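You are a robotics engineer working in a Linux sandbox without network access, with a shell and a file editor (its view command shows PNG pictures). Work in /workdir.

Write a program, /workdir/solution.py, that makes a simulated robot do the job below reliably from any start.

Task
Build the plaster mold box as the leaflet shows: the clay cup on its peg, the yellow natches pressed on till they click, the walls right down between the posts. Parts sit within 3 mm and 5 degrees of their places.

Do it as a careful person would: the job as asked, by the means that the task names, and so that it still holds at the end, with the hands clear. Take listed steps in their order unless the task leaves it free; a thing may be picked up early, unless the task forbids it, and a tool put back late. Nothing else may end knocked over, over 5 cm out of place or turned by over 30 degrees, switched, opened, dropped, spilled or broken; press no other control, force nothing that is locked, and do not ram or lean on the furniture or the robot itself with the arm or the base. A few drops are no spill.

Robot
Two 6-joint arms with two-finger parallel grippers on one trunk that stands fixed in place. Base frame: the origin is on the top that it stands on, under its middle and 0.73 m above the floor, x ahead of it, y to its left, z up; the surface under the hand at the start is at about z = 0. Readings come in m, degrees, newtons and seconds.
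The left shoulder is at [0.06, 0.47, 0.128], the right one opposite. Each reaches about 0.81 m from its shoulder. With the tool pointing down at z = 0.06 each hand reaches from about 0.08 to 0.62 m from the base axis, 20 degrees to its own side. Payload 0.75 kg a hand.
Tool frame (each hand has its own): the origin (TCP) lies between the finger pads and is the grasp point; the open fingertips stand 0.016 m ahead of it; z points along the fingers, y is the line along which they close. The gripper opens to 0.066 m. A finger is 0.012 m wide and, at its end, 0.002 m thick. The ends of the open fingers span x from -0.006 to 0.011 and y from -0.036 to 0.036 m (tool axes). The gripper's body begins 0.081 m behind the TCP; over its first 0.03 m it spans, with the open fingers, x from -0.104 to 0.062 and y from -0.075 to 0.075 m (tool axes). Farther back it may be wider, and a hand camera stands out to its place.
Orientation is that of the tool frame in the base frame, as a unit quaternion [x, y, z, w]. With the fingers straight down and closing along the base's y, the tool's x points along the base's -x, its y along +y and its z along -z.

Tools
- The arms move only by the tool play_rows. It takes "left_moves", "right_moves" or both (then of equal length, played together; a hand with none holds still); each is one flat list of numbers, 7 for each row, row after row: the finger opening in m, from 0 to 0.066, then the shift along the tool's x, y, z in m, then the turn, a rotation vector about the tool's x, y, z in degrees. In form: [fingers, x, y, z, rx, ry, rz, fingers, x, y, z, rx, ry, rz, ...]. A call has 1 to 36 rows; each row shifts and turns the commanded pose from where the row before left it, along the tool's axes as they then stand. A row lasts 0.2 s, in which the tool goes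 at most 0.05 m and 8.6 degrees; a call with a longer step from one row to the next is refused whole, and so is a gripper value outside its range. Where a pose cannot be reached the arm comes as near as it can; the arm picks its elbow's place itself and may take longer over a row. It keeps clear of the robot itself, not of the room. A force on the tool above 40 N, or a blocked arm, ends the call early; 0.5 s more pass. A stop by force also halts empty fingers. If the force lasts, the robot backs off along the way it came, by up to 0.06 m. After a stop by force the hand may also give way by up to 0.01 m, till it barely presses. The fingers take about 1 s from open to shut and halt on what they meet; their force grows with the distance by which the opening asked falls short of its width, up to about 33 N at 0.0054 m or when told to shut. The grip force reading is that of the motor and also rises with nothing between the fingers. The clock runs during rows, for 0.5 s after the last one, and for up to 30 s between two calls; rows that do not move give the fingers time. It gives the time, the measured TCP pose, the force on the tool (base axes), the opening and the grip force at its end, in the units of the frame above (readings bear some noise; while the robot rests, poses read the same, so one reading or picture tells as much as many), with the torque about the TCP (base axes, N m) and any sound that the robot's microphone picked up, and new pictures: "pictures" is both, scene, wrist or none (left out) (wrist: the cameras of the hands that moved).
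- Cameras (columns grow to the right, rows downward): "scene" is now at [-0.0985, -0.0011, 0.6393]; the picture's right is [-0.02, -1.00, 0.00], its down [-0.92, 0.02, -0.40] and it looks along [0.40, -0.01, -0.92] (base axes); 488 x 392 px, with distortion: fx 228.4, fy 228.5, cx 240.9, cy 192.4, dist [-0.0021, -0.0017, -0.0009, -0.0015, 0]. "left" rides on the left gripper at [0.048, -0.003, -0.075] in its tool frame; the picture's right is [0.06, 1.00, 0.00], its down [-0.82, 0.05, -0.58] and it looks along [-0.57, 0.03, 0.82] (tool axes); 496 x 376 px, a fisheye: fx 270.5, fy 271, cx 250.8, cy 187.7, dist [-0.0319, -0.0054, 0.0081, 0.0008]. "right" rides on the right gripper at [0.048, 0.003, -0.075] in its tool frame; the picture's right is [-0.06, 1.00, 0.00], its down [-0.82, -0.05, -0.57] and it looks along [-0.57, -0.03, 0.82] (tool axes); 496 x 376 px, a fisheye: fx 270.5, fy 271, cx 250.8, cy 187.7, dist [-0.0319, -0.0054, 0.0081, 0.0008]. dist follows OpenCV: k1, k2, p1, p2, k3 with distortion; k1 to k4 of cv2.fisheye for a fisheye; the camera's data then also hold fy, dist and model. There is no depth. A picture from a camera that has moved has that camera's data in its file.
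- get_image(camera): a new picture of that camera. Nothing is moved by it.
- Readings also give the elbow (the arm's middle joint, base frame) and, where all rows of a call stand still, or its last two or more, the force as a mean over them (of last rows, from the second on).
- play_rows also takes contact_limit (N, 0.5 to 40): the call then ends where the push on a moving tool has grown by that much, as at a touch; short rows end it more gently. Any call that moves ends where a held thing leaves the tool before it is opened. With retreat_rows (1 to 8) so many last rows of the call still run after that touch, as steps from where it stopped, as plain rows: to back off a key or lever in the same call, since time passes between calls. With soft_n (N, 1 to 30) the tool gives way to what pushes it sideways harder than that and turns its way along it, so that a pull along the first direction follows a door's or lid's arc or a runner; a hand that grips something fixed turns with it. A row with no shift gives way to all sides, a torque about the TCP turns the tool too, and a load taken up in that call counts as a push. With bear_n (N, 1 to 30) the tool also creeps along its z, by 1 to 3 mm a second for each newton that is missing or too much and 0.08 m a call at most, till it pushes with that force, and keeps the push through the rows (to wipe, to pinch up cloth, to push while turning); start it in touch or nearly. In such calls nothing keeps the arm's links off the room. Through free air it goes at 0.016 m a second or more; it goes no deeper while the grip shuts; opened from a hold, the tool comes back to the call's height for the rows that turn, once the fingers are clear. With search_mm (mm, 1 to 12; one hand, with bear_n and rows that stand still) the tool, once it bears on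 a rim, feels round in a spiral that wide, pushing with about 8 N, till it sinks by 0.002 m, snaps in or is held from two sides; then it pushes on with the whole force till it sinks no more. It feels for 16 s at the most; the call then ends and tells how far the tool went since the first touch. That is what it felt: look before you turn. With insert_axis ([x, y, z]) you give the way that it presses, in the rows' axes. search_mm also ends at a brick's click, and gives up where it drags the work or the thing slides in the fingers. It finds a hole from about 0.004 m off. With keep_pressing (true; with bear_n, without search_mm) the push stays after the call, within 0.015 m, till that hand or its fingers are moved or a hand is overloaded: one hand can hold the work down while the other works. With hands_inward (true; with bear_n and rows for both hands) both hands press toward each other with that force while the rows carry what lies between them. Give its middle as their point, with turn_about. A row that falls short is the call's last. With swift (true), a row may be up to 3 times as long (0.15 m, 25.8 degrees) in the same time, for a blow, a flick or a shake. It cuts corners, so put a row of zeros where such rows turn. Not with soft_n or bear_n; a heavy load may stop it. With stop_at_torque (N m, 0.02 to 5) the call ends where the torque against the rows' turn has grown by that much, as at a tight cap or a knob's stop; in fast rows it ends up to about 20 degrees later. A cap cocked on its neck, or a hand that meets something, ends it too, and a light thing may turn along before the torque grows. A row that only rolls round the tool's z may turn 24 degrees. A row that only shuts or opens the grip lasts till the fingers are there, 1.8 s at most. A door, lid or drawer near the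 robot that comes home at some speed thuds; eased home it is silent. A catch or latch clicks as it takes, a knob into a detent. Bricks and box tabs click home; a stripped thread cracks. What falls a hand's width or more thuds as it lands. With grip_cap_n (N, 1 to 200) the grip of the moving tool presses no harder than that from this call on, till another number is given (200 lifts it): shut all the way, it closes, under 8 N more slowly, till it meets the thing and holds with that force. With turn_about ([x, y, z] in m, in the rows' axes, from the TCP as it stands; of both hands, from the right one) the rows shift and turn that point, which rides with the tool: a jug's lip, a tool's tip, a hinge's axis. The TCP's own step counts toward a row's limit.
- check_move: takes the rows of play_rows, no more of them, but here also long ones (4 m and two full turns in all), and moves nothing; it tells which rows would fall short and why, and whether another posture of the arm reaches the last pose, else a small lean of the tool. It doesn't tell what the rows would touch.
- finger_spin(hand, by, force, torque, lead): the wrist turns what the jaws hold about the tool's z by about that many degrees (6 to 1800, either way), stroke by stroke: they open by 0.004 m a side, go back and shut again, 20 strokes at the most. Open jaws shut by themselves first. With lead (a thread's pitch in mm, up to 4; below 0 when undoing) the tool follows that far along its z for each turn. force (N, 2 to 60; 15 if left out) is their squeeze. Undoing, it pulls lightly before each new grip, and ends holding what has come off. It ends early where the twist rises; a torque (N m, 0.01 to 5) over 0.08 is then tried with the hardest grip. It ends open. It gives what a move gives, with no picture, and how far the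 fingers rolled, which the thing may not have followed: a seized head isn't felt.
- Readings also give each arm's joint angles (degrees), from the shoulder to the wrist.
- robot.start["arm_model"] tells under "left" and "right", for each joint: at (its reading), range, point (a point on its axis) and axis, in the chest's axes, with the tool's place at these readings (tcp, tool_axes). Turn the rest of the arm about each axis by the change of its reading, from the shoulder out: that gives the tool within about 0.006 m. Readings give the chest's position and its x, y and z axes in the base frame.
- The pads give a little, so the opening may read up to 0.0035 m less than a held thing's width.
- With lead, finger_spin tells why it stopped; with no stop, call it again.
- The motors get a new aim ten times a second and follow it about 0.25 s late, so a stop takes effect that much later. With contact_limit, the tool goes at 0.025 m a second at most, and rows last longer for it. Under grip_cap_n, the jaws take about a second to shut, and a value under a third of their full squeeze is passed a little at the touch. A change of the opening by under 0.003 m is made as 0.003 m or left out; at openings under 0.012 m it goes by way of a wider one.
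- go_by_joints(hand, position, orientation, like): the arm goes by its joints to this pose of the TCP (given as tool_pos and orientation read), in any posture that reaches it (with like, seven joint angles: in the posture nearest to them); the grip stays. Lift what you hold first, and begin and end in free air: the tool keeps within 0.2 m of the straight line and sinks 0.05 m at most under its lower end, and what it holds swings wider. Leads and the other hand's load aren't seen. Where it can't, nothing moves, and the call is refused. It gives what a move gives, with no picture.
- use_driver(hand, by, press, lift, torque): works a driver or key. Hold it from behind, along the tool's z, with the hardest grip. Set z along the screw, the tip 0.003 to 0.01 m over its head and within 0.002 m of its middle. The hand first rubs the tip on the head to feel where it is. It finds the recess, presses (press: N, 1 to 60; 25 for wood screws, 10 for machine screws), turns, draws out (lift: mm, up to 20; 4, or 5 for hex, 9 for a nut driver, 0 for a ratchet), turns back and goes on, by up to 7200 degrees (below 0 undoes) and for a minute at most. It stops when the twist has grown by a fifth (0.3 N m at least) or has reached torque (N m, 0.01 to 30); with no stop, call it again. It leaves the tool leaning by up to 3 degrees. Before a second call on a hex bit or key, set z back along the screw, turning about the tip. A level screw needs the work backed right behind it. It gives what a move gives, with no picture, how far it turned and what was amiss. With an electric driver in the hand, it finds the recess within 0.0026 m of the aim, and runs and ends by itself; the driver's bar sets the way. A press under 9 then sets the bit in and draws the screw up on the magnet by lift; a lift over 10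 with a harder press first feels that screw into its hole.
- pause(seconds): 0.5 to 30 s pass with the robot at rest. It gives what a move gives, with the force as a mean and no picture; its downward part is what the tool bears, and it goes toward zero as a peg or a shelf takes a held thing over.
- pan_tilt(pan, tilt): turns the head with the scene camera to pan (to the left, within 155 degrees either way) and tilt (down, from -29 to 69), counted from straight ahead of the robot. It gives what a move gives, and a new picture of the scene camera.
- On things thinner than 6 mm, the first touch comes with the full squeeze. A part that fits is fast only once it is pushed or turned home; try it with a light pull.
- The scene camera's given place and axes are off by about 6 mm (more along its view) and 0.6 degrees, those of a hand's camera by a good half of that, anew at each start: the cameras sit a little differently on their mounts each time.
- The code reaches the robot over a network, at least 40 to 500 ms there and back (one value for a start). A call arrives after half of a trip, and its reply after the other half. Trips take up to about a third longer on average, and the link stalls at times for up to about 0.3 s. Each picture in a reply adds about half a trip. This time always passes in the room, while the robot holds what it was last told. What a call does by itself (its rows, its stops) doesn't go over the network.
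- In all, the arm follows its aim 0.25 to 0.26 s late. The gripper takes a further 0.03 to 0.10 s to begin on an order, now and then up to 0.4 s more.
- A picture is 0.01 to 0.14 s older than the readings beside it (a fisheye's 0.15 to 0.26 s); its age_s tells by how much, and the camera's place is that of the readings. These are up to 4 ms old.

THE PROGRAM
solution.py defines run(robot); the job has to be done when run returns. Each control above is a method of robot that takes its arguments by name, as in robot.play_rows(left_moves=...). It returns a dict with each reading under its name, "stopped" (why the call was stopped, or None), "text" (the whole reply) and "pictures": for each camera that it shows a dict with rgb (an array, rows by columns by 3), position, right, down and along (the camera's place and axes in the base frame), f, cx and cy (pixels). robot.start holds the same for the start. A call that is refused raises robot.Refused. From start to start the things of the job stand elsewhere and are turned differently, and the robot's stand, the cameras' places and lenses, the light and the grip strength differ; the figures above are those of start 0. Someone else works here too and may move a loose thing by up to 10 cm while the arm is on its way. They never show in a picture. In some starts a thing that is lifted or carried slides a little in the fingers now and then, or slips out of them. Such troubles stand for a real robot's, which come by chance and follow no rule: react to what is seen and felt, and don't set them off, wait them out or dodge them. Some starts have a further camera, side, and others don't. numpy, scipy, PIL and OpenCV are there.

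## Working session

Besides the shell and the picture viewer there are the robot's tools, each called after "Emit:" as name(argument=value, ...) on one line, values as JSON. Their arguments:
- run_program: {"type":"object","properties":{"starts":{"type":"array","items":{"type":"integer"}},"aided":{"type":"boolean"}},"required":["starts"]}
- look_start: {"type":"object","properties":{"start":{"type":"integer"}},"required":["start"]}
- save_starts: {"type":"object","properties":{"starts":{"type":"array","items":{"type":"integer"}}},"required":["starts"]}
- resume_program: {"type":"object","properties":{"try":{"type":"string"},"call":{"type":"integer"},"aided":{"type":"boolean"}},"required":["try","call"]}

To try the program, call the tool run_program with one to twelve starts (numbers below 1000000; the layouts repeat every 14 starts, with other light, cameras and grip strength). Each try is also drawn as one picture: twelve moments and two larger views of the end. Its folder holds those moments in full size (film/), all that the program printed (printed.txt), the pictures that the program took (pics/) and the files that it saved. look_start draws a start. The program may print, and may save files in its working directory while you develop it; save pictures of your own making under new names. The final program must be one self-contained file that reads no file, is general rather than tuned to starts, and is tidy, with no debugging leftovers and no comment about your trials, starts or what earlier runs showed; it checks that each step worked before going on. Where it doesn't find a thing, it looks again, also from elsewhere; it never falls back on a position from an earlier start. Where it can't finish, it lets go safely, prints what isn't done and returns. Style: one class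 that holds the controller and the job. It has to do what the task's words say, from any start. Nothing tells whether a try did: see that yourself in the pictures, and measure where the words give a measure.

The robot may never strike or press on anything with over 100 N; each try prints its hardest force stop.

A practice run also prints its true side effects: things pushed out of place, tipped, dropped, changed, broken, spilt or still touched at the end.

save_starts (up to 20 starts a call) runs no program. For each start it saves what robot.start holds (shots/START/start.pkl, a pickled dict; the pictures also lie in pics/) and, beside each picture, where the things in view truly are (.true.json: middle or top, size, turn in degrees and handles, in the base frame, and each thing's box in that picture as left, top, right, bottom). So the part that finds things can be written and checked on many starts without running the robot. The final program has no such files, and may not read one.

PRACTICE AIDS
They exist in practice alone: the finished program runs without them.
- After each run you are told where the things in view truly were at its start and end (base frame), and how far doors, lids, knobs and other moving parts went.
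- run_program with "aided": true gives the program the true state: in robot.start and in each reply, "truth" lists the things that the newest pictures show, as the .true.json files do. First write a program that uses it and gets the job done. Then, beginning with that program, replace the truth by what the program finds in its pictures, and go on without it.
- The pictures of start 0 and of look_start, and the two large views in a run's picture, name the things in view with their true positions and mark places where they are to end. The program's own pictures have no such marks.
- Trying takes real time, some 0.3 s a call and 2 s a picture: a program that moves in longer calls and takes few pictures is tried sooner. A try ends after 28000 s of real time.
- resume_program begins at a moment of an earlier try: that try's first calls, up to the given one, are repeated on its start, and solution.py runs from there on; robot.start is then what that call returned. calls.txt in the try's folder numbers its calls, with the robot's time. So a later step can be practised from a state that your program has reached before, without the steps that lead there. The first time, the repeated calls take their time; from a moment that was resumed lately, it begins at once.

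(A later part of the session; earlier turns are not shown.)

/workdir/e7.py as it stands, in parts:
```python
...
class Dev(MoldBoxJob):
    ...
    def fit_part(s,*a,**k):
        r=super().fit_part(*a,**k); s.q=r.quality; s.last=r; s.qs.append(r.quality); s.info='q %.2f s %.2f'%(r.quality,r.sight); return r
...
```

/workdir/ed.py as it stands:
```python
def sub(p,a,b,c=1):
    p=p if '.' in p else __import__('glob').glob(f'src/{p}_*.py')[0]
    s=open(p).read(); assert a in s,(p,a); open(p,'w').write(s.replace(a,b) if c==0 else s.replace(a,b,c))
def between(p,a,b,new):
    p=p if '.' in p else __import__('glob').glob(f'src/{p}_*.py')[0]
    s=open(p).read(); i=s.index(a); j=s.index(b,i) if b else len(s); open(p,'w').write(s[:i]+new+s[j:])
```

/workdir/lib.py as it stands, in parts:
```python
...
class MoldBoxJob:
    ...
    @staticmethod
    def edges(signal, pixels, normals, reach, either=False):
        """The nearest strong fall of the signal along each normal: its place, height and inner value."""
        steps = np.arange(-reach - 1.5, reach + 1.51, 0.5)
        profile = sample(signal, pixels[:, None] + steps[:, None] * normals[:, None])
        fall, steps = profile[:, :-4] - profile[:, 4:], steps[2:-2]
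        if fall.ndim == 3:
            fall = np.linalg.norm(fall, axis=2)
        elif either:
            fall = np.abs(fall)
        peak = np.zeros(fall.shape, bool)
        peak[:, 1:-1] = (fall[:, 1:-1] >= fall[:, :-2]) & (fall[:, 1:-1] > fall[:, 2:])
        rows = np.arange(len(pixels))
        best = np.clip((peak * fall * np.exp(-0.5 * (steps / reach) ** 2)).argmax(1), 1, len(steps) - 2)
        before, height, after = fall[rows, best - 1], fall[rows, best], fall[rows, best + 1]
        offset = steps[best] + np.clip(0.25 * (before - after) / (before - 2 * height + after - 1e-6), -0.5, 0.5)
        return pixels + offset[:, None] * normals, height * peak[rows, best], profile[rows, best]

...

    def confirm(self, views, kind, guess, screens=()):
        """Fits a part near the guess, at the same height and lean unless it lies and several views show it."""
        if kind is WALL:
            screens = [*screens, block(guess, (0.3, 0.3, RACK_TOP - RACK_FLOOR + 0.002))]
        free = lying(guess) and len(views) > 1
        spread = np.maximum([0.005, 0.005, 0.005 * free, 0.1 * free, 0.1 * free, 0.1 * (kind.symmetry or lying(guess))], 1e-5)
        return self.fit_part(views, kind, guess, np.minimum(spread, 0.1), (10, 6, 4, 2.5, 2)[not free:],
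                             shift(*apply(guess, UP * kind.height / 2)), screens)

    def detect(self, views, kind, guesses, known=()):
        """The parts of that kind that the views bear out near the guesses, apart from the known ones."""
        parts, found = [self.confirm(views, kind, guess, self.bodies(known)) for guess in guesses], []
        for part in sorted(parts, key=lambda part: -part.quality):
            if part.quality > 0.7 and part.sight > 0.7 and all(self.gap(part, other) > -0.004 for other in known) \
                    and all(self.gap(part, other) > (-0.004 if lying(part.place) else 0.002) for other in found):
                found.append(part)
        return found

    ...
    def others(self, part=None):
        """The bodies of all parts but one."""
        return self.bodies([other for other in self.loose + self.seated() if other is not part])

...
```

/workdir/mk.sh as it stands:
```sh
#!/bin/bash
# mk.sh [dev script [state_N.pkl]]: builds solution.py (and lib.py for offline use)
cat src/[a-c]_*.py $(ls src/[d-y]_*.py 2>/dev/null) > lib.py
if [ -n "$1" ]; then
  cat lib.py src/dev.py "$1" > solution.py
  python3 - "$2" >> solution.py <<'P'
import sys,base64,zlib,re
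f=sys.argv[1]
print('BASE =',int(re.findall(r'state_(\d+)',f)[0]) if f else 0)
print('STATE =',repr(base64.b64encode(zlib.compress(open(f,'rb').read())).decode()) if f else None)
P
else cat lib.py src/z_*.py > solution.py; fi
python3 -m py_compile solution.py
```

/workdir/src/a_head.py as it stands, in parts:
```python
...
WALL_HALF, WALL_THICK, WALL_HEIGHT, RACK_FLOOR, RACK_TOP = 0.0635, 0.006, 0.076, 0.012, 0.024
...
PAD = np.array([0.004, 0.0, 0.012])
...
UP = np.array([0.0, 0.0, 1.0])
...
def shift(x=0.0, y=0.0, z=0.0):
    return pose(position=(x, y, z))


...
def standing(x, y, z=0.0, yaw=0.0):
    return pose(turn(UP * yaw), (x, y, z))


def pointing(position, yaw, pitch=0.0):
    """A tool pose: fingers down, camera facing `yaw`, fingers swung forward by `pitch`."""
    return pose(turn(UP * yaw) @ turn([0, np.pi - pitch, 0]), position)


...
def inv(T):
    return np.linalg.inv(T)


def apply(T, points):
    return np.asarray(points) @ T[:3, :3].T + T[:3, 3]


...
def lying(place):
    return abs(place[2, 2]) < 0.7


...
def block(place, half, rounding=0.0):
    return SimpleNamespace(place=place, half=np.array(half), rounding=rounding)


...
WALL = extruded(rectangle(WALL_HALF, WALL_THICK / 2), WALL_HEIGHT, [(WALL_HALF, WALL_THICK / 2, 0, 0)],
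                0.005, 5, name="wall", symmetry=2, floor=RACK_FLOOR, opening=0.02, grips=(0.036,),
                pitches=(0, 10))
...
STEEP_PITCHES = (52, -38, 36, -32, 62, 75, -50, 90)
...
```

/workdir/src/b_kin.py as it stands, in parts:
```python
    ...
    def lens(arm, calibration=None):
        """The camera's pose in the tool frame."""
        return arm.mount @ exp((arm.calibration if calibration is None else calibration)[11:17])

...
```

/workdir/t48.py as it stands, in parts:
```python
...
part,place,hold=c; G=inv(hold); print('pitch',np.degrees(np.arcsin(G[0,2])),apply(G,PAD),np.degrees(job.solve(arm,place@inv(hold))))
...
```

```bash
cd /workdir && cat src/e_plan.py src/dev.py e7.py src/z_run.py
```

```text
    # ---------------------------------------------------------------- finding and planning

    def set_goals(self):
        """Lists the places of the parts in the leaflet's order, with the studs found on the board."""
        cell = 0.0005
        x, y = np.meshgrid(*[np.arange(-0.055, 0.055, cell)] * 2)
        points, plans = apply(self.board, np.stack([x, y, 0 * x + STUD_HEIGHT / 2], -1)), []
        for view in self.left.views + self.right.views:
            pixels = self.project(view, points)
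            plans.append(np.ma.masked_where(sample(view.free, pixels) < 0.99, sample(view.tint, pixels)))
        plan = np.ma.median(np.ma.stack(plans), 0)
        _, _, stats, centres = cv2.connectedComponentsWithStats((plan > np.ma.median(plan) / 2).filled(0).astype(np.uint8))
        studs = [at for at, area in zip(centres[1:] * cell - 0.055, stats[1:, 4]) if area > 80 and np.hypot(*at) > 0.035]
        if len(studs) != 3:
            raise Trouble("the three studs are not to be seen")
        studs.sort(key=lambda at: at[1] - 0.1 * at[0])
        quarter, a = np.pi / 2, SOCKET_AT
        self.goals = [
            SimpleNamespace(kind=kind, name=name, on_board=place, place=self.board @ place, touched=False,
                            clicked=False, done=False)
            for kind, name, place in [
                (CUP, "cup", shift()),
                *[(NATCH, f"natch {number + 1}", shift(*at)) for number, at in enumerate(studs)],
                (POST, "far right post", shift(a, -a, -SOCKET_DEPTH)), (POST, "near right post", shift(-a, -a, -SOCKET_DEPTH)),
                (POST, "far left post", shift(a, a, -SOCKET_DEPTH)), (POST, "near left post", shift(-a, a, -SOCKET_DEPTH)),
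                (WALL, "left wall", shift(0, a)), (WALL, "far wall", standing(a, 0, 0, quarter)),
                (WALL, "near wall", standing(-a, 0, 0, quarter)), (WALL, "right wall", shift(0, -a))]]

    def load(self, arm):
        """The body of the part in the hand."""
        return self.bodies([SimpleNamespace(kind=arm.held.kind, place=self.tool(arm) @ arm.hold)] if arm.held else [])

    def over_board(self, place):
        return np.abs(apply(inv(self.board), place[:3, 3])[:2]).max() < BOARD_HALF

    def put_board(self, place):
        yaw = yaw_of(self.board) + wrap(yaw_of(place) - yaw_of(self.board), np.pi / 2)
        self.board = standing(*place[:2, 3], BOARD_TOP, yaw)
        for goal in self.goals:
            goal.place = self.board @ goal.on_board

    def locate_board(self, view):
        """The board's pose in a view, by the tops of the posts once they stand; None unless it is about as expected."""
        spread = (0.002, 0.002, 3e-4, 0.002, 0.002, 0.01)
        if all(goal.done for goal in self.goals if goal.kind is POST):
            seen = self.fit_part([view], POST_TOPS, self.board, spread, (8, 5, 3, 2, 2), screens=self.load(view.arm))
            return seen.place if seen.quality > 0.55 and seen.sight > 0.15 else None
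        seen = self.fit_board(view, self.board, (6, 4, 2.5, 2), spread, self.board, self.others() + self.load(view.arm))
        return seen.place if seen.fitting > max(0.45 * seen.sight - 5, 10) else None

    def track_board(self, arm):
        """Follows the board, which stands loose; tells whether the hand's camera has seen it."""
        place = self.locate_board(self.view(arm))
        if place is not None:
            self.put_board(place)
        return place is not None

    def find_board(self, arm):
        """Seeks the board from above."""
        for stop in [(0.175, 0.12, 0.22, -90, -12), (0.18, 0.03, 0.22, -90, -12), (0.2, 0.06, 0.22, -40, -8)]:
            for view in self.look(arm, [stop]):
                for board in (self.board, self.spot_board(view)):
                    if board is not None:
                        seen = self.fit_board(view, board, (12, 8, 5, 3, 2, 2), (0.01, 0.01, 3e-4, 0.002, 0.002, 0.1),
                                              board, self.others() + self.load(arm))
                        if seen.fitting > max(0.45 * seen.sight, 40):
                            return self.put_board(seen.place)
        raise Trouble("the board is not to be found")

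    def survey(self, arm):
        """Finds the loose parts on the arm's side, from further stops while some are missing."""
        kinds = (CUP, NATCH, POST) if arm is self.left else (WALL,)
        wanted = {kind.name: sum(goal.kind is kind and not goal.done for goal in self.goals) for kind in kinds}
        rounds = ([[(0.3, 0.33, 0.22, -90, -15), (0.28, 0.2, 0.22, -90, -15), (0.1, 0.2, 0.22, -90, -15),
                    (0.1, 0.31, 0.22, -90, -20), (0.17, 0.27, 0.22, -90, -15)],
                   [(0.27, 0.38, 0.22, -90, -30), (0.33, 0.4, 0.29, -20, -10), (0.2, 0.3, 0.22, 0, -15),
                    (0.15, 0.28, 0.22, 180, -10), (0.18, 0.12, 0.22, -90, -15)]]
                  if arm is self.left else
                  [[(0.2, 0.35, 0.22, -60, 0), (0.17, 0.26, 0.22, 0, -15), (0.18, 0.22, 0.22, -90, -15),
                    (0.12, 0.3, 0.22, -90, -10)],
                   [(0.27, 0.32, 0.22, -90, -10), (0.16, 0.26, 0.22, 180, -10), (0.22, 0.3, 0.25, -30, -10)]])

        def missing(found):
            return [kind for kind in kinds if sum(part.kind is kind for part in found) < wanted[kind.name]]
        self.fingers(arm, OPEN)
        views = []
        for stops in rounds:
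            views += self.look(arm, stops)
            found = [part for kind in kinds if wanted[kind.name] for part in self.detect(views, kind, self.spot(views, kind))
                     if not self.over_board(part.place)]
            for kind in missing(found):
                found += self.detect(views, kind, self.spot_fallen(views, kind), found + self.seated())
            if not missing(found):
                break
        self.loose = found + [part for part in self.loose if part.kind.name not in wanted]
        arm.surveyed = True

    def allow_for_leaflet(self):
        """Keeps clear of the leaflet, which leans back behind the board and ends short of the parts beside it."""
        rim = self.board[0, 3] + BOARD_HALF + 0.02
        end = min([part.place[1, 3] - 0.045 for part in self.loose if part.place[0, 3] > rim - 0.02] + [0.33])
        self.leaflet = [block(pose(turn([0, np.radians(20), 0]), (rim, end, 0)) @ shift(0.05, -0.4, 0.14), (0.05, 0.4, 0.14))]

    def seated(self):
        return [goal for goal in self.goals if goal.done]

    def others(self, part=None):
        """The bodies of all parts but one."""
        return self.bodies([other for other in self.loose + self.seated() if other is not part])

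    def slab(self):
        """The board's body."""
        return block(self.board @ shift(z=-BOARD_TOP / 2), (BOARD_HALF, BOARD_HALF, BOARD_TOP / 2))

    @staticmethod
    def raised(place):
        """A part's pose lifted to where it is carried; one that lies needs room to be turned upright."""
        return shift(z=CARRY + 0.045 * lying(place) - place[2, 3]) @ place

    def merit(self, arm, kind, hold, places, obstacles):
        """How good it is to have a part at these poses: free room about the hand in mm, less awkward reach."""
        tools, stretch = [place @ inv(hold) for place in places], 0.0
        fingers = FINGER + (0, kind.opening / 2, 0)
        hand = np.vstack([apply(tool, HAND) for tool in tools])
        points = np.vstack([hand] + [apply(tool, np.r_[fingers, fingers * (1, -1, 1)]) for tool in tools])
        if hand[:, 2].min() < 0.01 or points[:, 2].min() < -0.001:
            return -np.inf
        room, body, leaflet = (self.distance(points, blocks).min() for blocks in (obstacles, FIXTURES, self.leaflet))
        room = min(room, self.distance(hand if self.over_board(places[0]) else points, [self.slab()]).min())
        if min(room, body) < 0.001 or leaflet < -0.04:
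            return -np.inf
        for tool in tools + [self.raised(places[0]) @ inv(hold)]:
            q = self.solve(arm, tool)
            if q is None:
                return -np.inf
            stretch = max(stretch, 0.3 * abs(q[5]) + abs(q[3]) + 10 * max(0.8 - q[2], 0))
        return 1000 * min(room, body, 0.012) + 300 * min(body, 0.025) + 500 * min(leaflet, 0.01) - stretch

    def turns(self, arm, kind, hold, places, obstacles):
        """The (merit, pose) of each workable way round in which a part looks the same at one of the places, best first."""
        if kind is POST:
            places = places + [place @ pose(turn([np.pi, 0, 0]), POST_LENGTH * UP) for place in places if lying(place)]
        options = []
        for place in places:
            in_socket = kind is POST and self.over_board(place) and not lying(place)
            for yaw in np.linspace(0, 2 * np.pi, kind.symmetry or 24, endpoint=False):
                turned = place @ standing(0, 0, 0, yaw)
                poses = [turned] + ([self.corner_first(arm, turned, SOCKET_DEPTH, 0.0, 10)[0]] if in_socket else [])
                options.append((self.merit(arm, kind, hold, poses, obstacles), turned))
        return sorted((option for option in options if np.isfinite(option[0])), key=lambda option: -option[0])

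    def passable(self, arm, place, hold):
        """Whether the robot's body lets the hand swing over to a part's place and go down there, with room to spare."""
        to_body = min(-place[:2, 3], (arm.points[0] - place[:3, 3])[:2], key=np.linalg.norm)
        place = shift(*(0.004 * unit(to_body)), -0.002) @ place
        try:
            path = self.swing(arm, self.raised(place) @ inv(hold))
            path = path[::-3][::-1] + self.line(arm, place @ inv(hold), start=path[-1])
            reply = self.robot.check_move(**self.rows(arm, [q + self.sag(arm, q) for q in path[-36:]]))
        except (Trouble, self.robot.Refused):
            return False
        return "short by" not in reply["text"]

    def best_turn(self, arm, places):
        """The best of the places, and the best way round, for the held part."""
        for _, turned in self.turns(arm, arm.held.kind, arm.hold, places, self.others())[:30]:
            if self.passable(arm, turned, arm.hold):
                return turned
        raise Trouble(f"the {arm.held.kind.name} sits badly in the hand")

    def choose(self, arm, parts, places, pitches):
        """Which part to take to one of the places, its pose as the hand is to face it, and the hold; or None.

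        A long part is taken so near to one end that the camera sees past that end."""
        options = []
        for kind in [part.kind for part in parts[:1]]:
            aside = max(kind.half[0] + PAD[0] + 0.008 - self.lens(arm)[0, 3], 0)
            for height, pitch in product(kind.grips, pitches):
                hold = shift(*PAD) @ inv(pointing((-aside, 0, height), 0, np.radians(pitch)))
                cost = 0.2 * abs(pitch - pitches[0]) * (pitches is not STEEP_PITCHES) + 150 * (height - kind.grips[0])
                takes = [(merit, part, place) for part in parts
                         for merit, place in self.turns(arm, kind, hold, [part.place], self.others(part))]
                ends = self.turns(arm, kind, hold, places, self.others())[:6] if takes else []
                options += [(merit + ends[0][0] - cost, part, place, hold, ends) for merit, part, place in takes if ends]
        for _, part, place, hold, ends in sorted(options, key=lambda option: -option[0])[:100]:
            if self.passable(arm, place, hold) and any(self.passable(arm, end, hold) for _, end in ends):
                return part, place, hold
        return None

    def free_spots(self, arm):
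        """Poses on the table on the arm's side, well apart and as far as can be from everything that is there."""
        grid, spots = cloud((140, 170, 20), (320, 380, 20), 15) * (1, arm.side, 1), []
        room = self.distance(grid, self.others() + FIXTURES + self.leaflet + [self.slab()])
        while len(spots) < 4 and room.max() > (0.06 if spots else 0):
            spots.append(grid[room.argmax(), :2])
            room[np.linalg.norm(grid[:, :2] - spots[-1], axis=1) < 0.05] = 0
        return [standing(*spot, 0, yaw) for spot in spots for yaw in np.radians([0, 35, 70])]

import pickle, time, traceback
np.set_printoptions(precision=2, suppress=True, linewidth=200)
class Spy:
    def __init__(s, robot):
        s.base = BASE; s.r = robot; s.start = robot.start; s.Refused = robot.Refused; s.log = [('start', {}, robot.start)]
    def __getattr__(s, name):
        f = getattr(s.r, name)
        def call(**kw):
            o = f(**kw); s.log.append((name, kw, o)); return o
        return call
LOGF = []
def say(*a):
    if not LOGF: LOGF.append(open('dev.txt', 'w'))
    print(*a, file=LOGF[0], flush=True)
def extra(o):
    return [l for l in o['text'].split('\n') if not l.startswith(('left_', 'right_', 'chest', 'time_s', 'head pan', 'stops so far')) and 'joints allow' not in l]
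def run(robot):
    spy = Spy(robot)
    if STATE:
        import base64, zlib
        job = Dev.__new__(Dev); vars(job).update(pickle.loads(zlib.decompress(base64.b64decode(STATE)))); job.robot = spy; [setattr(g,'clicked',getattr(g,'clicked',False)) for g in job.goals]; [setattr(a,'gain',getattr(a,'gain',None)) for a in (job.left,job.right)]; K={k.name:k for k in (CUP,NATCH,POST,WALL)}; [setattr(p,'kind',K[p.kind.name]) for p in job.loose+job.goals+[a.held for a in (job.left,job.right) if a.held]]
    else: job = Dev(spy)
    try: job.main()
    except BaseException: say(traceback.format_exc()); print(traceback.format_exc()[-200:])
    snapshot(job)
    for n,k,o in spy.log:
        for p in o.get('pictures',{}).values(): p['rgb']=p['rgb'] if n=='start' else None
    pickle.dump(spy.log, open('log.pkl', 'wb'))
D=np.radians
def tr(arm,name,near=None):
    out=[ [round(c*1e3) for c in t['centre']]+[t['yaw'],t['tilt']] for t in arm.reply.get('truth',[]) if t['name']==name]
    return out if near is None or not out else min(out,key=lambda t:np.hypot(t[0]-near[0]*1e3,t[1]-near[1]*1e3))
def mm(T): return log(T)*np.repeat([1e3,57.3],3)
def snapshot(job):
    import copy
    d={k:v for k,v in vars(job).items() if k not in ('robot','last')}
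    keep=[(a,a.views,a.reply) for a in (job.left,job.right)]
    for a,_,r in keep: a.views=[]; a.reply={**r,'pictures':{}}
    pickle.dump(d,open(f'state_{job.robot.base+len(job.robot.log)-1}.pkl','wb'))
    for a,v,r in keep: a.views=v; a.reply=r
NAMES={'cup':'clay cup model','natch':'yellow natch','post':'corner post','wall':'cottle wall'}
class Dev(MoldBoxJob):
    qs=[]
    def n(s): return s.robot.base+len(s.robot.log)-1
    def truth(s,arm,kind,P):
        c=apply(P,(0,0,kind.height/2)); t=tr(arm,NAMES[kind.name],c)
        return t
    def measure_hold(s,arm,resting=False):
        kind=arm.held.kind; h0=arm.hold; s.qs=[0]
        try: P=super().measure_hold(arm,resting)
        except Trouble: say(s.n(),'   HOLD LOST w',arm.width,extra(arm.reply),s.truth(arm,kind,s.tool(arm)@h0)); raise
        d=mm(inv(h0)@arm.hold); rel=mm(inv(s.place)@P) if getattr(s,'place',None) is not None and np.linalg.norm((P-s.place)[:2,3])<0.02 else ''
        say(s.n(),'   hold'+(' SLID' if np.linalg.norm(d[:3])>2.5 or np.abs(d[3:]).max()>2.5 else ''),d.round(1),'q %.2f%s'%(max(s.qs),'*'*(len(s.qs)>2)),'w',arm.width,'at',rel.round(1) if len(rel) else '',extra(arm.reply) or '',s.truth(arm,kind,P) or '')
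        return P
    def fit_part(s,*a,**k):
        r=super().fit_part(*a,**k); s.q=r.quality; s.last=r; s.qs.append(r.quality); s.info='q %.2f s %.2f'%(r.quality,r.sight); return r
    def pick(s,arm,part,place,hold):
        G=inv(hold); s.place=None
        say(s.n(),'PICK',arm.name,part.kind.name,mm(place)[[0,1,2,5]].round(),'pitch %.0f h %.0f'%(np.degrees(np.arcsin(G[0,2])),apply(G,PAD)[2]*1e3),'t',arm.reply['time_s'])
        super().pick(arm,part,place,hold)
    def recheck(s,arm,part,place):
        P=super().recheck(arm,part,place); say(s.n(),'   recheck',mm(inv(place)@P)[[0,1,5]].round(1),'q %.2f s %.2f'%(s.q,s.last.sight)); return P
    def carry_to(s,arm,place,tolerance,hold=None):
        n=s.n(); super().carry_to(arm,place,tolerance,hold)
        say(s.n(),'   carried',s.n()-n,mm(inv(place)@s.tool(arm)@(arm.hold if hold is None else hold)).round(1))
    def seat_round(s,arm,place): s.place=place; super().seat_round(arm,place)
    def seat_post(s,arm,place): s.place=place; super().seat_post(arm,place)
    def seat_wall(s,arm,place): s.place=place; super().seat_wall(arm,place)
    def seen_at(s,views,goal):
        p=super().seen_at(views,goal)
        say(s.n(),'SITS',goal.name,s.sits_right(p,goal),mm(inv(goal.place)@(p or s.last).place).round(1),'q %.2f s %.2f'%(s.q,s.last.sight),s.truth(views[-1].arm,goal.kind,goal.place) or ''); return p
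    def choose(s,arm,parts,places,pitches):
        n=s.n(); t=time.process_time(); c=super().choose(arm,parts,places,pitches)
        if s.n()-n!=2: say(s.n(),'CHOOSE',len(parts),len(places),s.n()-n,'checks',c is not None,'%.1fs'%(time.process_time()-t))
        return c
    def mount(s,goal):
        if not goal.done: snapshot(s); super().mount(goal)
    def prepare(s):
        if not s.goals: super().prepare(); say('board',s.board[:2,3]*1e3)
    def locate_board(s,view):
        P=super().locate_board(view)
        say(s.n(),'     board',None if P is None else mm(inv(s.board)@P).round(1),s.info); return P
    def fit_board(s,*a,**k):
        r=super().fit_board(*a,**k); s.info='%d/%d'%(r.fitting,r.sight); return r
    def survey(s,arm):
        super().survey(arm); say(s.n(),'SURVEY',arm.name,[(p.kind.name+'~'*int(lying(p.place)),*(apply(p.place,UP*p.kind.height/2)*1e3).round().astype(int).tolist()[:2+int(lying(p.place))]) for p in s.loose])
    def recover(s,arm):
        if arm is s.left and sys.exc_info()[1]: say(s.n(),'TROUBLE',repr(sys.exc_info()[1]),extra(s.robot.log[-1][2]))
        super().recover(arm)
    def main(s):
        s.run(); say('END',s.left.reply['time_s'],[g.name for g in s.goals if not g.done])
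import sys


def run(robot):
    MoldBoxJob(robot).run()
```

```bash
cd /workdir && cat src/f_job.py; cat t48.py; cat rep.sh
```

```text
    # ---------------------------------------------------------------- handling

    def carry_to(self, arm, place, tolerance, hold=None):
        """Brings the held part down to a pose from just above it."""
        hold = arm.hold if hold is None else hold
        self.move(arm, shift(z=0.008) @ place @ inv(hold))
        self.move(arm, place @ inv(hold))
        self.settle(arm, place @ inv(hold), tolerance, hold[:3, 3])

    def bear(self, arm, stages, point=(0, 0, 0)):
        """Takes the held part through (pose, force, rows) stages; the force acts at a point of the part."""
        self.push(arm, [(place @ inv(arm.hold), np.asarray(force, float), rows) for place, force, rows in stages],
                  apply(arm.hold, point), pictures="wrist")

    def rise(self, arm):
        """Goes straight up till the hand, and what it holds, clear all parts."""
        tool = self.tool(arm)
        height = CARRY - apply(tool, np.r_[HAND, [0.02 * UP]])[:, 2].min()
        if arm.held:
            height = (self.raised(tool @ arm.hold) - tool @ arm.hold)[2, 3]
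        if height > 0.005:
            self.follow(arm, self.line(arm, shift(z=height) @ tool), learn=False, pictures="wrist")
        if not arm.anchored:
            self.anchor(arm)

    def recheck(self, arm, part, place):
        """The part's pose in a new picture, in which the other loose parts also have to be where they were."""
        if part.kind is WALL and self.over_board(place):
            on_board = inv(self.board) @ place
            if not self.track_board(arm):
                raise Trouble("the posts are no longer where they were")
            return self.board @ on_board
        view = self.view(arm)
        for other in self.loose:
            if other is not part and not self.retrying:
                seen = self.confirm([view], other.kind, other.place, self.others(other))
                if seen.sight > 0.7 and seen.match < 0.45:
                    raise Trouble(f"a {other.kind.name} is no longer where it was")
        seen = self.confirm([view], part.kind, place, self.others(part))
        if seen.sight < 0.3:
            return place
        if seen.match < 0.6:
            raise Trouble(f"the {part.kind.name} is no longer where it was")
        return seen.place

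    def measure_hold(self, arm, resting=False):
        """Finds the held part in the hand's own picture; returns its pose. It may have slid or swivelled."""
        kind = arm.held.kind
        if abs(arm.width + 0.0012 - 2 * kind.half[1]) > 0.0035 + 0.08 * kind.half[1]:
            arm.held = None
            raise Trouble(f"the {kind.name} is not between the fingers")
        view, tool = self.view(arm), self.tool(arm)
        view.free[:] = 1
        guess = tool @ arm.hold
        pivot = pose(guess[:3, :3], apply(tool, PAD))
        model, screens = kind, []
        if kind is WALL:
            model, spread = WALL_EDGE, (0.002, 0.001, 0.002, 0.01, 0.01, 0.01) if resting else (4e-4, 3e-4, 0.002, 0.004, 0.06, 0.004)
            screens = [block(goal.place @ bar.place, bar.half) for goal in self.goals if goal.kind is POST for bar in POST.solids]
        elif kind is POST:
            spread = (0.004, 0.001, 0.004, 0.01, 0.1, 0.01)
        else:
            screens = self.others()
            spread = (0.003, 0.002, 1e-5, 1e-5, 1e-5, 1e-5) if resting else (1e-4, 1e-4, 0.004, 1e-5, 0.1 if kind is CUP else 1e-5, 1e-5)
        reaches = (14, 9, 5, 3, 2, 2)
        best = self.fit_part([view], model, guess, spread, reaches[kind is not WALL:], pivot, screens)
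        before_rack = kind is WALL and not self.over_board(guess)
        if best.match < (0.6 if before_rack else 0.85 if kind.symmetry else 0.7) and not resting:
            starts = [pivot @ exp(np.array([0, 0, 0, 0, swivel, 0])) @ shift(z=-drop) @ inv(pivot) @ guess
                      for drop in np.arange(-0.012, 0.8 * kind.height, 0.006)
                      for swivel in np.radians((0,) if kind is NATCH else (0, -7, 7, -14, 14, -21, 21))]
            fits = [self.fit_part([view], model, start, spread, reaches, pivot, screens) for start in starts]
            best = max([best] + [fit for fit in fits if fit.match > best.match + 0.06
                                 and fit.sight > (0.15 if kind is WALL else 0.5)], key=lambda fit: fit.match)
        if best.match > 0.6:
            arm.hold = inv(tool) @ best.place
        return tool @ arm.hold

    def pick(self, arm, part, place, hold):
        """Takes a part, looking at it again on the way down, and lifts it."""
        kind = part.kind
        self.fingers(arm, kind.opening)
        self.travel(arm, self.raised(place) @ inv(hold), pictures="wrist")
        place = self.recheck(arm, part, place)
        over = kind.height - apply(inv(hold), PAD)[2] + 0.015
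        self.move(arm, shift(z=over) @ place @ inv(hold), pictures="wrist")
        place = self.recheck(arm, part, place)
        self.carry_to(arm, place, 0.001, hold)
        self.fingers(arm, 0.0, pictures="wrist")
        self.loose = [other for other in self.loose if other is not part]
        arm.held, arm.hold = part, inv(self.tool(arm)) @ place
        part.place = self.measure_hold(arm, resting=True)
        self.rise(arm)
        self.measure_hold(arm)

    def release(self, arm):
        """Eases off, opens the fingers and goes up; returns the views that were had on the way."""
        kind = arm.held.kind
        self.bear(arm, [(self.tool(arm) @ arm.hold, -UP, 3)])
        self.fingers(arm, kind.opening, pictures="wrist")
        arm.held, views = None, [self.view(arm)]
        self.rise(arm)
        return views + [self.view(arm)]

    # ---------------------------------------------------------------- seating the parts

    def hover(self, arm, place, above):
        """Holds the part at a pose counted from its place, corrected by pictures. Returns the place as last seen."""
        on_board = inv(self.board) @ place
        self.carry_to(arm, place @ above, 0.001)
        for _ in range(3):
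            self.play(arm, [arm.aim] * 2, pictures="wrist")
            seen = self.measure_hold(arm)
            if self.over_board(place):
                self.track_board(arm)
            place = self.board @ on_board
            off = log(inv(place @ above) @ seen)
            if np.linalg.norm(off * (1, 1, 0.3, 0.02, 0.02, 0.06)) < 0.0008:
                break
            self.move(arm, place @ above @ inv(arm.hold))
            self.settle(arm, place @ above @ inv(arm.hold), 0.0005, arm.hold[:3, 3])
            if np.linalg.norm(off[:3]) < 0.002:
                break
        return place

    def seat_round(self, arm, place):
        """Presses the cup over its peg, or a natch on to its stud till it clicks."""
        kind = arm.held.kind
        pin, force = (PEG_HEIGHT, 6) if kind is CUP else (STUD_HEIGHT, 24)
        for attempt in range(2):
            place = self.hover(arm, place, shift(z=pin + 0.003))
            arm.heard = ""
            if attempt == 0:
                self.bear(arm, [(place, -2 * UP, 6), (place, -force * UP, 8)])
            else:
                down = inv(self.tool(arm))[:3, :3] @ -UP
                self.read(arm, self.robot.play_rows(**{arm.name + "_moves": [0.0] * 21}, bear_n=max(force, 10),
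                                                    search_mm=4, insert_axis=down.tolist(), pictures="wrist"))
                arm.aim, arm.anchored, arm.pushing = arm.q, False, None
            if "snap" in arm.heard if kind is NATCH else self.measure_hold(arm)[2, 3] < place[2, 3] + 0.003:
                return
            self.rise(arm)
            self.measure_hold(arm)
        raise Trouble(f"the {kind.name} does not go on")

    @staticmethod
    def corner_first(arm, place, height, inset, degrees):
        """A post's pose over its socket, leaning toward the arm with that foot corner lowest; and that corner."""
        toward = np.array([-1.0, np.sign(apply(inv(place), arm.points[0])[1]), 0.0])
        lean = pose(turn(np.cross(UP, unit(toward)) * np.radians(degrees)))
        return (place @ shift(*((POST_HALF - inset) * toward + height * UP)) @ lean @ shift(*(-POST_HALF * toward)),
                POST_HALF * toward)

    def seat_post(self, arm, place):
        """Dips a post's corner into the socket, draws it into the socket's corner, rights it and presses it down."""
        def at(depth, inset, degrees):
            return self.corner_first(arm, place, SOCKET_DEPTH - depth, inset, degrees)[0]
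        corner = self.corner_first(arm, place, 0, 0, 0)[1]
        side = place[:3, :3] @ corner / POST_HALF
        for _ in range(4):
            self.move(arm, at(-0.03, 0.0025, 10) @ inv(arm.hold), pictures="wrist")
            self.measure_hold(arm)
            place = self.hover(arm, place, inv(place) @ at(-0.004, 0.0025, 10))
            self.bear(arm, [(at(0.0025, 0.0025, 10), 0 * UP, 4), (at(0.003, 0, 10), 1.2 * side, 4),
                            (at(0.006, 0, 6), 1.2 * side - UP, 4), (at(0.01, 0, 0), 0.8 * side - UP, 5)], corner)
            if self.measure_hold(arm)[2, 3] < place[2, 3] + SOCKET_DEPTH - 0.004:
                self.bear(arm, [(place, -2 * UP, 5), (place, -7 * UP, 3)])
                if self.measure_hold(arm)[2, 3] < place[2, 3] + 0.002:
                    return
            self.rise(arm)
        raise Trouble("the post does not go into its socket")

    def seat_wall(self, arm, place):
        """Dips a wall into the posts' slots or the rack, trying nearby if it catches, and pushes it right down."""
        rim = POST_LENGTH - SOCKET_DEPTH if self.over_board(place) else RACK_TOP - RACK_FLOOR
        for x, y in 0.001 * np.array([(0, 0), (0, 0), (0, 1), (0, -1), (1, 0), (-1, 0), (1, 1), (-1, -1)]):
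            place = self.hover(arm, place, shift(x, y, rim + 0.003))
            for stage in (shift(x, y, rim - 0.006), shift(z=max(rim - 0.016, 0.002))):
                self.bear(arm, [(place @ stage, 0 * UP, 6)])
                ends = apply(inv(place @ stage) @ self.measure_hold(arm), [(WALL_HALF, 0, 0), (-WALL_HALF, 0, 0)])
                if ends[:, 2].max() > 0.004:
                    break
            else:
                self.bear(arm, [(place, 0 * UP, 11), (place, -6 * UP, 3)])
                if apply(self.tool(arm), arm.hold[:3, 3])[2] < place[2, 3] + 0.0025:
                    return
            self.rise(arm)
            self.measure_hold(arm)
        raise Trouble("the wall does not go into its slots")

    def insert(self, arm, goal):
        """Carries the held part to its goal, seats it, lets go and looks whether it sits right."""
        kind = goal.kind
        for _ in range(3):
            place = self.best_turn(arm, [goal.place])
            turned = inv(goal.place) @ place
            self.travel(arm, self.raised(place) @ inv(arm.hold), pictures="wrist")
            self.measure_hold(arm)
            if self.track_board(arm):
                break
            self.find_board(arm)
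            if np.linalg.norm((goal.place - place)[:2, 3]) < 0.004:
                self.travel(arm, self.raised(goal.place @ turned) @ inv(arm.hold))
                break
        else:
            raise Trouble("the board does not stay in its place")
        goal.touched = True
        {"post": self.seat_post, "wall": self.seat_wall}.get(kind.name, self.seat_round)(arm, goal.place @ turned)
        goal.clicked = kind is NATCH
        if not self.sits_right(self.seen_at(self.release(arm), goal), goal):
            raise Trouble(f"the {goal.name} does not sit right")

    def seen_at(self, views, goal):
        """The part that the views show in a goal's seat, or standing too high in it; None if there is none."""
        for view in views:
            seen = self.locate_board(view)
            view.camera = view.camera if seen is None else self.board @ inv(seen) @ view.camera
        screens = self.others(goal) + [self.slab()] * (goal.kind is POST)
        spread = np.repeat([0.003, 0.05 if goal.kind.symmetry else 1e-5], 3)
        for high in np.arange(0, WALL_HEIGHT if goal.kind is WALL else SOCKET_DEPTH + 0.001, 0.006):
            seen = self.fit_part(views, goal.kind, goal.place @ shift(z=high), spread, screens=screens)
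            if seen.quality > (0.75 if high else 0.55):
                return seen
        return None

    @staticmethod
    def sits_right(part, goal):
        if part is None:
            return False
        off = log(inv(goal.place) @ part.place) * (1, 1, 0.5 if goal.kind is CUP else 1, 1, 1, 1)
        return goal.clicked or (np.linalg.norm(off[:3]) < 0.003 and np.linalg.norm(off[3:]) < np.radians(5))

    def inspect(self, goal):
        """Looks from two sides for a part at the goal."""
        arm = self.use(self.arm_for(goal))
        self.fingers(arm, OPEN)
        x, y = goal.place[0, 3], arm.side * goal.place[1, 3]
        views = self.look(arm, [(x - 0.02, y + 0.04, 0.2, -75, 0), (x + 0.01, y + 0.07, 0.2, -105, 5)])
        if not self.track_board(arm):
            self.find_board(arm)
        return self.seen_at(views, goal)

    # ---------------------------------------------------------------- the job

    def arm_for(self, goal):
        return self.right if goal.kind is WALL and goal.name != "left wall" else self.left

    def use(self, arm):
        """Makes room for an arm by parking the other."""
        other = self.right if arm is self.left else self.left
        if other.side * self.tool(other)[1, 3] < 0.3:
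            self.park(other)
        return arm

    def prepare(self):
        """Learns the arms' errors and the board's place, and finds the first parts."""
        arms = self.right, self.left
        for arm in arms:
            self.anchor(arm)
            self.park(arm)
        for higher in (0.0, 0.03, 0.06):
            try:
                for arm in arms:
                    self.study_board(self.use(arm), higher)
                self.calibrate(arms)
                self.set_goals()
                break
            except Trouble as trouble:
                print(f"Looking again: {trouble}.")
        else:
            raise Trouble("the board cannot be made out")
        self.survey(self.left)
        self.allow_for_leaflet()

    def rearrange(self, arm, parts):
        """Stands a part that has fallen, or is hard to get at, on a free spot; else clears a post out of its way,
        or at least lays it where there is more room."""
        spots = self.free_spots(arm)
        in_the_way = [post for post in self.loose if post.kind is POST and not lying(post.place)
                      and any(0 < self.gap(part, post) < 0.1 for part in parts)]
        fallen = [part for part in parts if lying(part.place)]
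        flat = [self.laid(part.kind, spot @ standing(0, 0, 0, yaw)) for part in fallen[:1] for spot in spots
                for yaw in (0, np.pi / 2)]
        for things, places, pitches in ((parts, spots, STEEP_PITCHES), (in_the_way, spots, POST.pitches),
                                        (fallen, flat, STEEP_PITCHES)):
            choice = self.choose(arm, things, places, pitches)
            if choice:
                self.pick(arm, *choice)
                return self.set_down(arm, places)

    def bring(self, goal, part=None):
        """Takes that part, or else the handiest loose one, and seats it at the goal."""
        arm, kind = self.use(self.arm_for(goal)), goal.kind
        if not (part or arm.surveyed):
            self.survey(arm)
        parts = [part] if part else [other for other in self.loose if other.kind is kind]
        choice = self.choose(arm, parts, [goal.place], kind.pitches)
        if choice is None:
            if kind is not WALL:
                self.rearrange(arm, parts)
            raise Trouble(f"no {kind.name} was ready to be taken")
        self.pick(arm, *choice)
        self.insert(arm, goal)

    def relay(self, goal):
        """The left wall's place is beyond the right arm, which hands a wall over by standing it in the far slots."""
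        station = next(other for other in self.goals if other.name == "far wall")
        self.fill(station)
        self.bring(goal, SimpleNamespace(kind=WALL, place=station.place))
        station.touched = False

    def fill(self, goal):
        """Sees to it that a part sits right at the goal, where an earlier attempt may have left one."""
        part = self.inspect(goal) if goal.touched else None
        if part is None and goal.name == "left wall":
            self.relay(goal)
        elif not self.sits_right(part, goal):
            self.bring(goal, part)

    def set_down(self, arm, places):
        """Puts the held part down at one of the places: on the table, in the rack or between two posts."""
        self.rise(arm)
        self.measure_hold(arm)
        place = self.best_turn(arm, places)
        self.travel(arm, self.raised(place) @ inv(arm.hold))
        if arm.held.kind is WALL and place[2, 3] > RACK_FLOOR / 2:
            self.seat_wall(arm, place)
        else:
            self.hover(arm, place, inv(place) @ shift(z=0.004) @ place)
            self.bear(arm, [(place, -2 * UP, 4)])
        self.release(arm)

    def recover(self, arm):
        """Gets the hand empty and clear after a step has failed; a part goes back, or else to a free spot."""
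        arm.surveyed = False
        for attempt in range(3):
            try:
                if arm.held:
                    stood_well = arm.held.kind is WALL or not self.over_board(arm.held.place)
                    self.set_down(arm, [arm.held.place] if stood_well and not attempt else self.free_spots(arm))
                elif arm.opening == 0:
                    self.fingers(arm, min(arm.width + 0.012, OPEN))
                return self.rise(arm)
            except Trouble:
                continue
        raise Trouble(f"the {arm.name} hand cannot get clear")

    def mount(self, goal):
        for attempt in range(8):
            self.retrying = attempt > 0
            try:
                self.fill(goal)
                goal.done = True
                return
            except Trouble as trouble:
                print(f"Another attempt at the {goal.name}: {trouble}.")
                for arm in (self.left, self.right):
                    self.recover(arm)
        raise Trouble(f"the {goal.name} could not be put in place")

    def check_box(self):
        """Looks the finished box over; a wall that has come up is seated again."""
        arm = self.use(self.right)
        self.fingers(arm, OPEN)
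        x, y = self.board[0, 3], -self.board[1, 3]
        views = self.look(arm, [(x, y + 0.03, 0.21, -90, 0), (x, y + 0.07, 0.21, -60, -10), (x, y + 0.1, 0.21, -115, 0)])
        for goal in self.goals:
            goal.done = self.sits_right(self.seen_at(views, goal), goal) or self.sits_right(self.inspect(goal), goal)
            if goal.kind is WALL and not goal.done:
                self.mount(goal)

    def withdraw(self, arm):
        try:
            self.recover(arm)
            self.park(arm)
        except (Trouble, self.robot.Refused) as trouble:
            print(f"The {arm.name} hand is not clear: {trouble}.")

    def run(self):
        try:
            self.prepare()
            for goal in self.goals:
                self.mount(goal)
            self.check_box()
        except (Trouble, self.robot.Refused) as trouble:
            print(f"Giving up: {trouble}.")
        for arm in sorted((self.left, self.right), key=lambda arm: arm.side * self.tool(arm)[1, 3]):
            self.withdraw(arm)
        missing = [goal.name for goal in self.goals if not goal.done] if self.goals else ["all parts"]
        print("Not done: " + ", ".join(missing) + "." if missing else "The mold box is built.")
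from off import *
import time
job,L=restore('020_start34',200)
I=[i for i in range(198,210) if 'left' in L[i][2]['pictures']]
print(I,[g.done for g in job.goals])
V=[view_at(job,L,i) for i in I]
for n in (5,len(V)):
    t=time.time(); G=job.spot_fallen(V[:n],POST); t1=time.time()
    F=job.detect(V[:n],POST,G,job.seated()); print(n,len(G),t1-t,time.time()-t1)
    for p in F: print((apply(p.place,UP*0.049)*1e3).round(1),p.place[:3,2],p.place[2,:3],p.quality,p.match,p.sight)
print(sorted((round(job.confirm(V,POST,g).quality,2) for g in G),reverse=True))
arm=job.left; job.loose=F; job.passable=lambda *a:True
spots=job.free_spots(arm); print([(s[:2,3]*1e3).round() for s in spots[::3]])
t=time.time(); print(job.choose(arm,F,[job.goals[7].place],POST.pitches)); c=job.choose(arm,F,spots,STEEP_PITCHES); print(time.time()-t)
part,place,hold=c; G=inv(hold); print('pitch',np.degrees(np.arcsin(G[0,2])),apply(G,PAD),np.degrees(job.solve(arm,place@inv(hold))))
for m,P in job.turns(arm,POST,hold,spots,job.others())[:5]: print(m,P[:2,3],np.degrees(job.solve(arm,P@inv(hold))))
for d in runs/$1_start*; do echo == ${d#*_} $(tail -1 $d/dev.txt | cut -c1-80) $(grep -c "PICK" $d/dev.txt) picks; grep -E "TROUBLE|SLID|LOST|SITS.*False" $d/dev.txt | cut -c1-130 | head -${2:-8}; done
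```

```bash
cd /workdir && cat > /tmp/e.py <<'E'
from ed import *
between('d','    def confirm(','    def detect(','''    def confirm(self, views, kind, guess, screens=()):
        """Fits a part near the guess, at the same height and lean; one that lies may slope if several views show it."""
        if kind is WALL:
            screens = [*screens, block(guess, (0.3, 0.3, RACK_TOP - RACK_FLOOR + 0.002))]
        slopes, turns = lying(guess) and len(views) > 1, lying(guess) or kind.symmetry > 0
        spread = np.maximum([0.005, 0.005, 0.005 * slopes, 0, 0.1 * slopes, 0.1 * turns], 1e-5)
        reaches = (10, 6, 4, 2.5, 2) if slopes else (6, 4, 2.5, 2)
        pivot = standing(*apply(guess, UP * kind.height / 2), np.arctan2(guess[1, 2], guess[0, 2]))
        return self.fit_part(views, kind, guess, spread, reaches, pivot, screens)

''')
sub('e','''        options = []
        for kind in [part.kind for part in parts[:1]]:
            aside = max(kind.half[0] + PAD[0] + 0.008 - self.lens(arm)[0, 3], 0)
            for height, pitch in product(kind.grips, pitches):
                hold = shift(*PAD) @ inv(pointing((-aside, 0, height), 0, np.radians(pitch)))
                cost = 0.2 * abs(pitch - pitches[0]) * (pitches is not STEEP_PITCHES) + 150 * (height - kind.grips[0])
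                takes = [(merit, part, place) for part in parts
                         for merit, place in self.turns(arm, kind, hold, [part.place], self.others(part))]
                ends = self.turns(arm, kind, hold, places, self.others())[:6] if takes else []
                options += [(merit + ends[0][0] - cost, part, place, hold, ends) for merit, part, place in takes if ends]
''','''        if not parts:
            return None
        kind, options = parts[0].kind, []
        aside = max(kind.half[0] + PAD[0] + 0.008 - self.lens(arm)[0, 3], 0)
        for height, pitch in product(kind.grips, pitches):
            hold = shift(*PAD) @ inv(pointing((-aside, 0, height), 0, np.radians(pitch)))
            cost = 0.2 * abs(pitch - pitches[0]) * (pitches is not STEEP_PITCHES) + 150 * (height - kind.grips[0])
            takes = [(merit, part, place) for part in parts
                     for merit, place in self.turns(arm, kind, hold, [part.place], self.others(part))]
            ends = self.turns(arm, kind, hold, places, self.others())[:6] if takes else []
            options += [(merit + ends[0][0] - cost, part, place, hold, ends) for merit, part, place in takes if ends]
''')
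sub('c','''    def edges(signal, pixels, normals, reach, either=False):''','''    def edges(signal, pixels, normals, reach):''')
sub('c','''        elif either:
            fall = np.abs(fall)
''','')
E
cat ed.py; python3 /tmp/e.py 2>&1 || PYTHONPATH=. python3 /tmp/e.py; grep -n "either" src/*.py; ./mk.sh e7.py; python3 t48.py; ls runs/020_start34; grep -n -B12 -A6 "LOST" runs/020_start34/dev.txt | cut -c1-170 | head -40
```

```text
def sub(p,a,b,c=1):
    p=p if '.' in p else __import__('glob').glob(f'src/{p}_*.py')[0]
    s=open(p).read(); assert a in s,(p,a); open(p,'w').write(s.replace(a,b) if c==0 else s.replace(a,b,c))
def between(p,a,b,new):
    p=p if '.' in p else __import__('glob').glob(f'src/{p}_*.py')[0]
    s=open(p).read(); i=s.index(a); j=s.index(b,i) if b else len(s); open(p,'w').write(s[:i]+new+s[j:])
[200, 201, 204, 205, 206, 207, 208, 209] [True, True, True, True, True, True, False, False, False, False, False, False]
5 23 2.49560809135437 1.2199957370758057
8 36 3.884366750717163 2.788262128829956
[np.float64(0.52), np.float64(0.52), np.float64(0.52), np.float64(0.51), np.float64(0.51), np.float64(0.5), np.float64(0.5), np.float64(0.49), np.float64(0.49), np.float64(0.49), np.float64(0.49), np.float64(0.48), np.float64(0.48), np.float64(0.47), np.float64(0.47), np.float64(0.47), np.float64(0.47), np.float64(0.46), np.float64(0.46), np.float64(0.46), np.float64(0.46), np.float64(0.44), np.float64(0.44), np.float64(0.44), np.float64(0.43), np.float64(0.43), np.float64(0.43), np.float64(0.42), np.float64(0.42), np.float64(0.4), np.float64(0.4), np.float64(0.38), np.float64(0.37), np.float64(0.37), np.float64(0.34), np.float64(0.3)]
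[array([155., 260.]), array([260., 380.]), array([320., 380.]), array([200., 305.])]
None
6.9141387939453125e-06
calls.txt
dev.txt
film
film.png
holds.pkl
log.pkl
pics
printed.txt
solution.py
state_117.pkl
state_142.pkl
state_166.pkl
state_209.pkl
state_271.pkl
state_31.pkl
state_52.pkl
state_75.pkl
state_92.pkl
87-159    hold [-0.  -0.1  0.1 -0.1 -0.   0. ] q 0.98 w 0.0234 at [ 2.6 -2.4 25.5 -7.1 -7.1  0.2]  [100, -34, 84, -90.0, 10]
88-159      board [-0.6  0.6  0.3  0.  -0.  -0. ] 87/136
89-162    hold [ 1.  -0.1 -0.2 -0.2 -1.1  0. ] q 0.96 w 0.0234 at [-0.4  0.9  7.2  0.  -0.7  0.1]  [103, -36, 67, -90.0, 1]
90-163    hold [0.1 0.2 0.1 0.2 0.2 0. ] q 0.96 w 0.0234 at [-0.1  0.1 -0.4  0.1 -0.2 -0.1]  [104, -37, 59, -90.0, 0]
91-166      board [ 0.3 -0.3  0.4  0.  -0.  -0.1] 114/169
92-166      board [ 0.5 -0.5  0.3  0.  -0.  -0.1] 147/193
93-166 SITS near right post True [ 0.6 -0.2 -0.6  0.  -0.1  0. ] q 0.96 s 1.85 [104, -37, 59, -90.0, 0]
94-167 PICK left post [152. 172.  -0. -32.] pitch 10 h 50 t 426.7
95-169    recheck [-0.2  0.2  0.1] q 1.00 s 1.00
96-170    recheck [-0.2  0.3 -0.1] q 1.00 s 1.00
97-172    carried 2 [ 0.3 -0.2 -1.3 -0.2 -0.1 -0.4]
98-173    hold [ 0.8  0.  -0.3  0.1 -0.4 -0.2] q 0.92 w 0.0234 at   [153, 172, 49, -123.0, 0]
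99:175    HOLD LOST w 0.0 [] [215, 187, 12, -109.0, 90]
100-175 TROUBLE Trouble('the post is not between the fingers') []
101-188 SURVEY left [('post', 358, 314)]
102-189 PICK left post [358. 314.  -0.  96.] pitch -10 h 50 t 497.6
103-192    recheck [ 0.4 -0.  -0.5] q 0.85 s 1.00
104-193    recheck [0.  0.3 0.2] q 0.94 s 1.00
105-195    carried 2 [-0.2 -0.1  0.5 -0.1  0.1  0.1]Traceback (most recent call last):
  File "/workdir/t48.py", line 15, in <module>
    part,place,hold=c; G=inv(hold); print('pitch',np.degrees(np.arcsin(G[0,2])),apply(G,PAD),np.degrees(job.solve(arm,place@inv(hold))))
    ^^^^^^^^^^^^^^^
TypeError: cannot unpack non-iterable NoneType object
```

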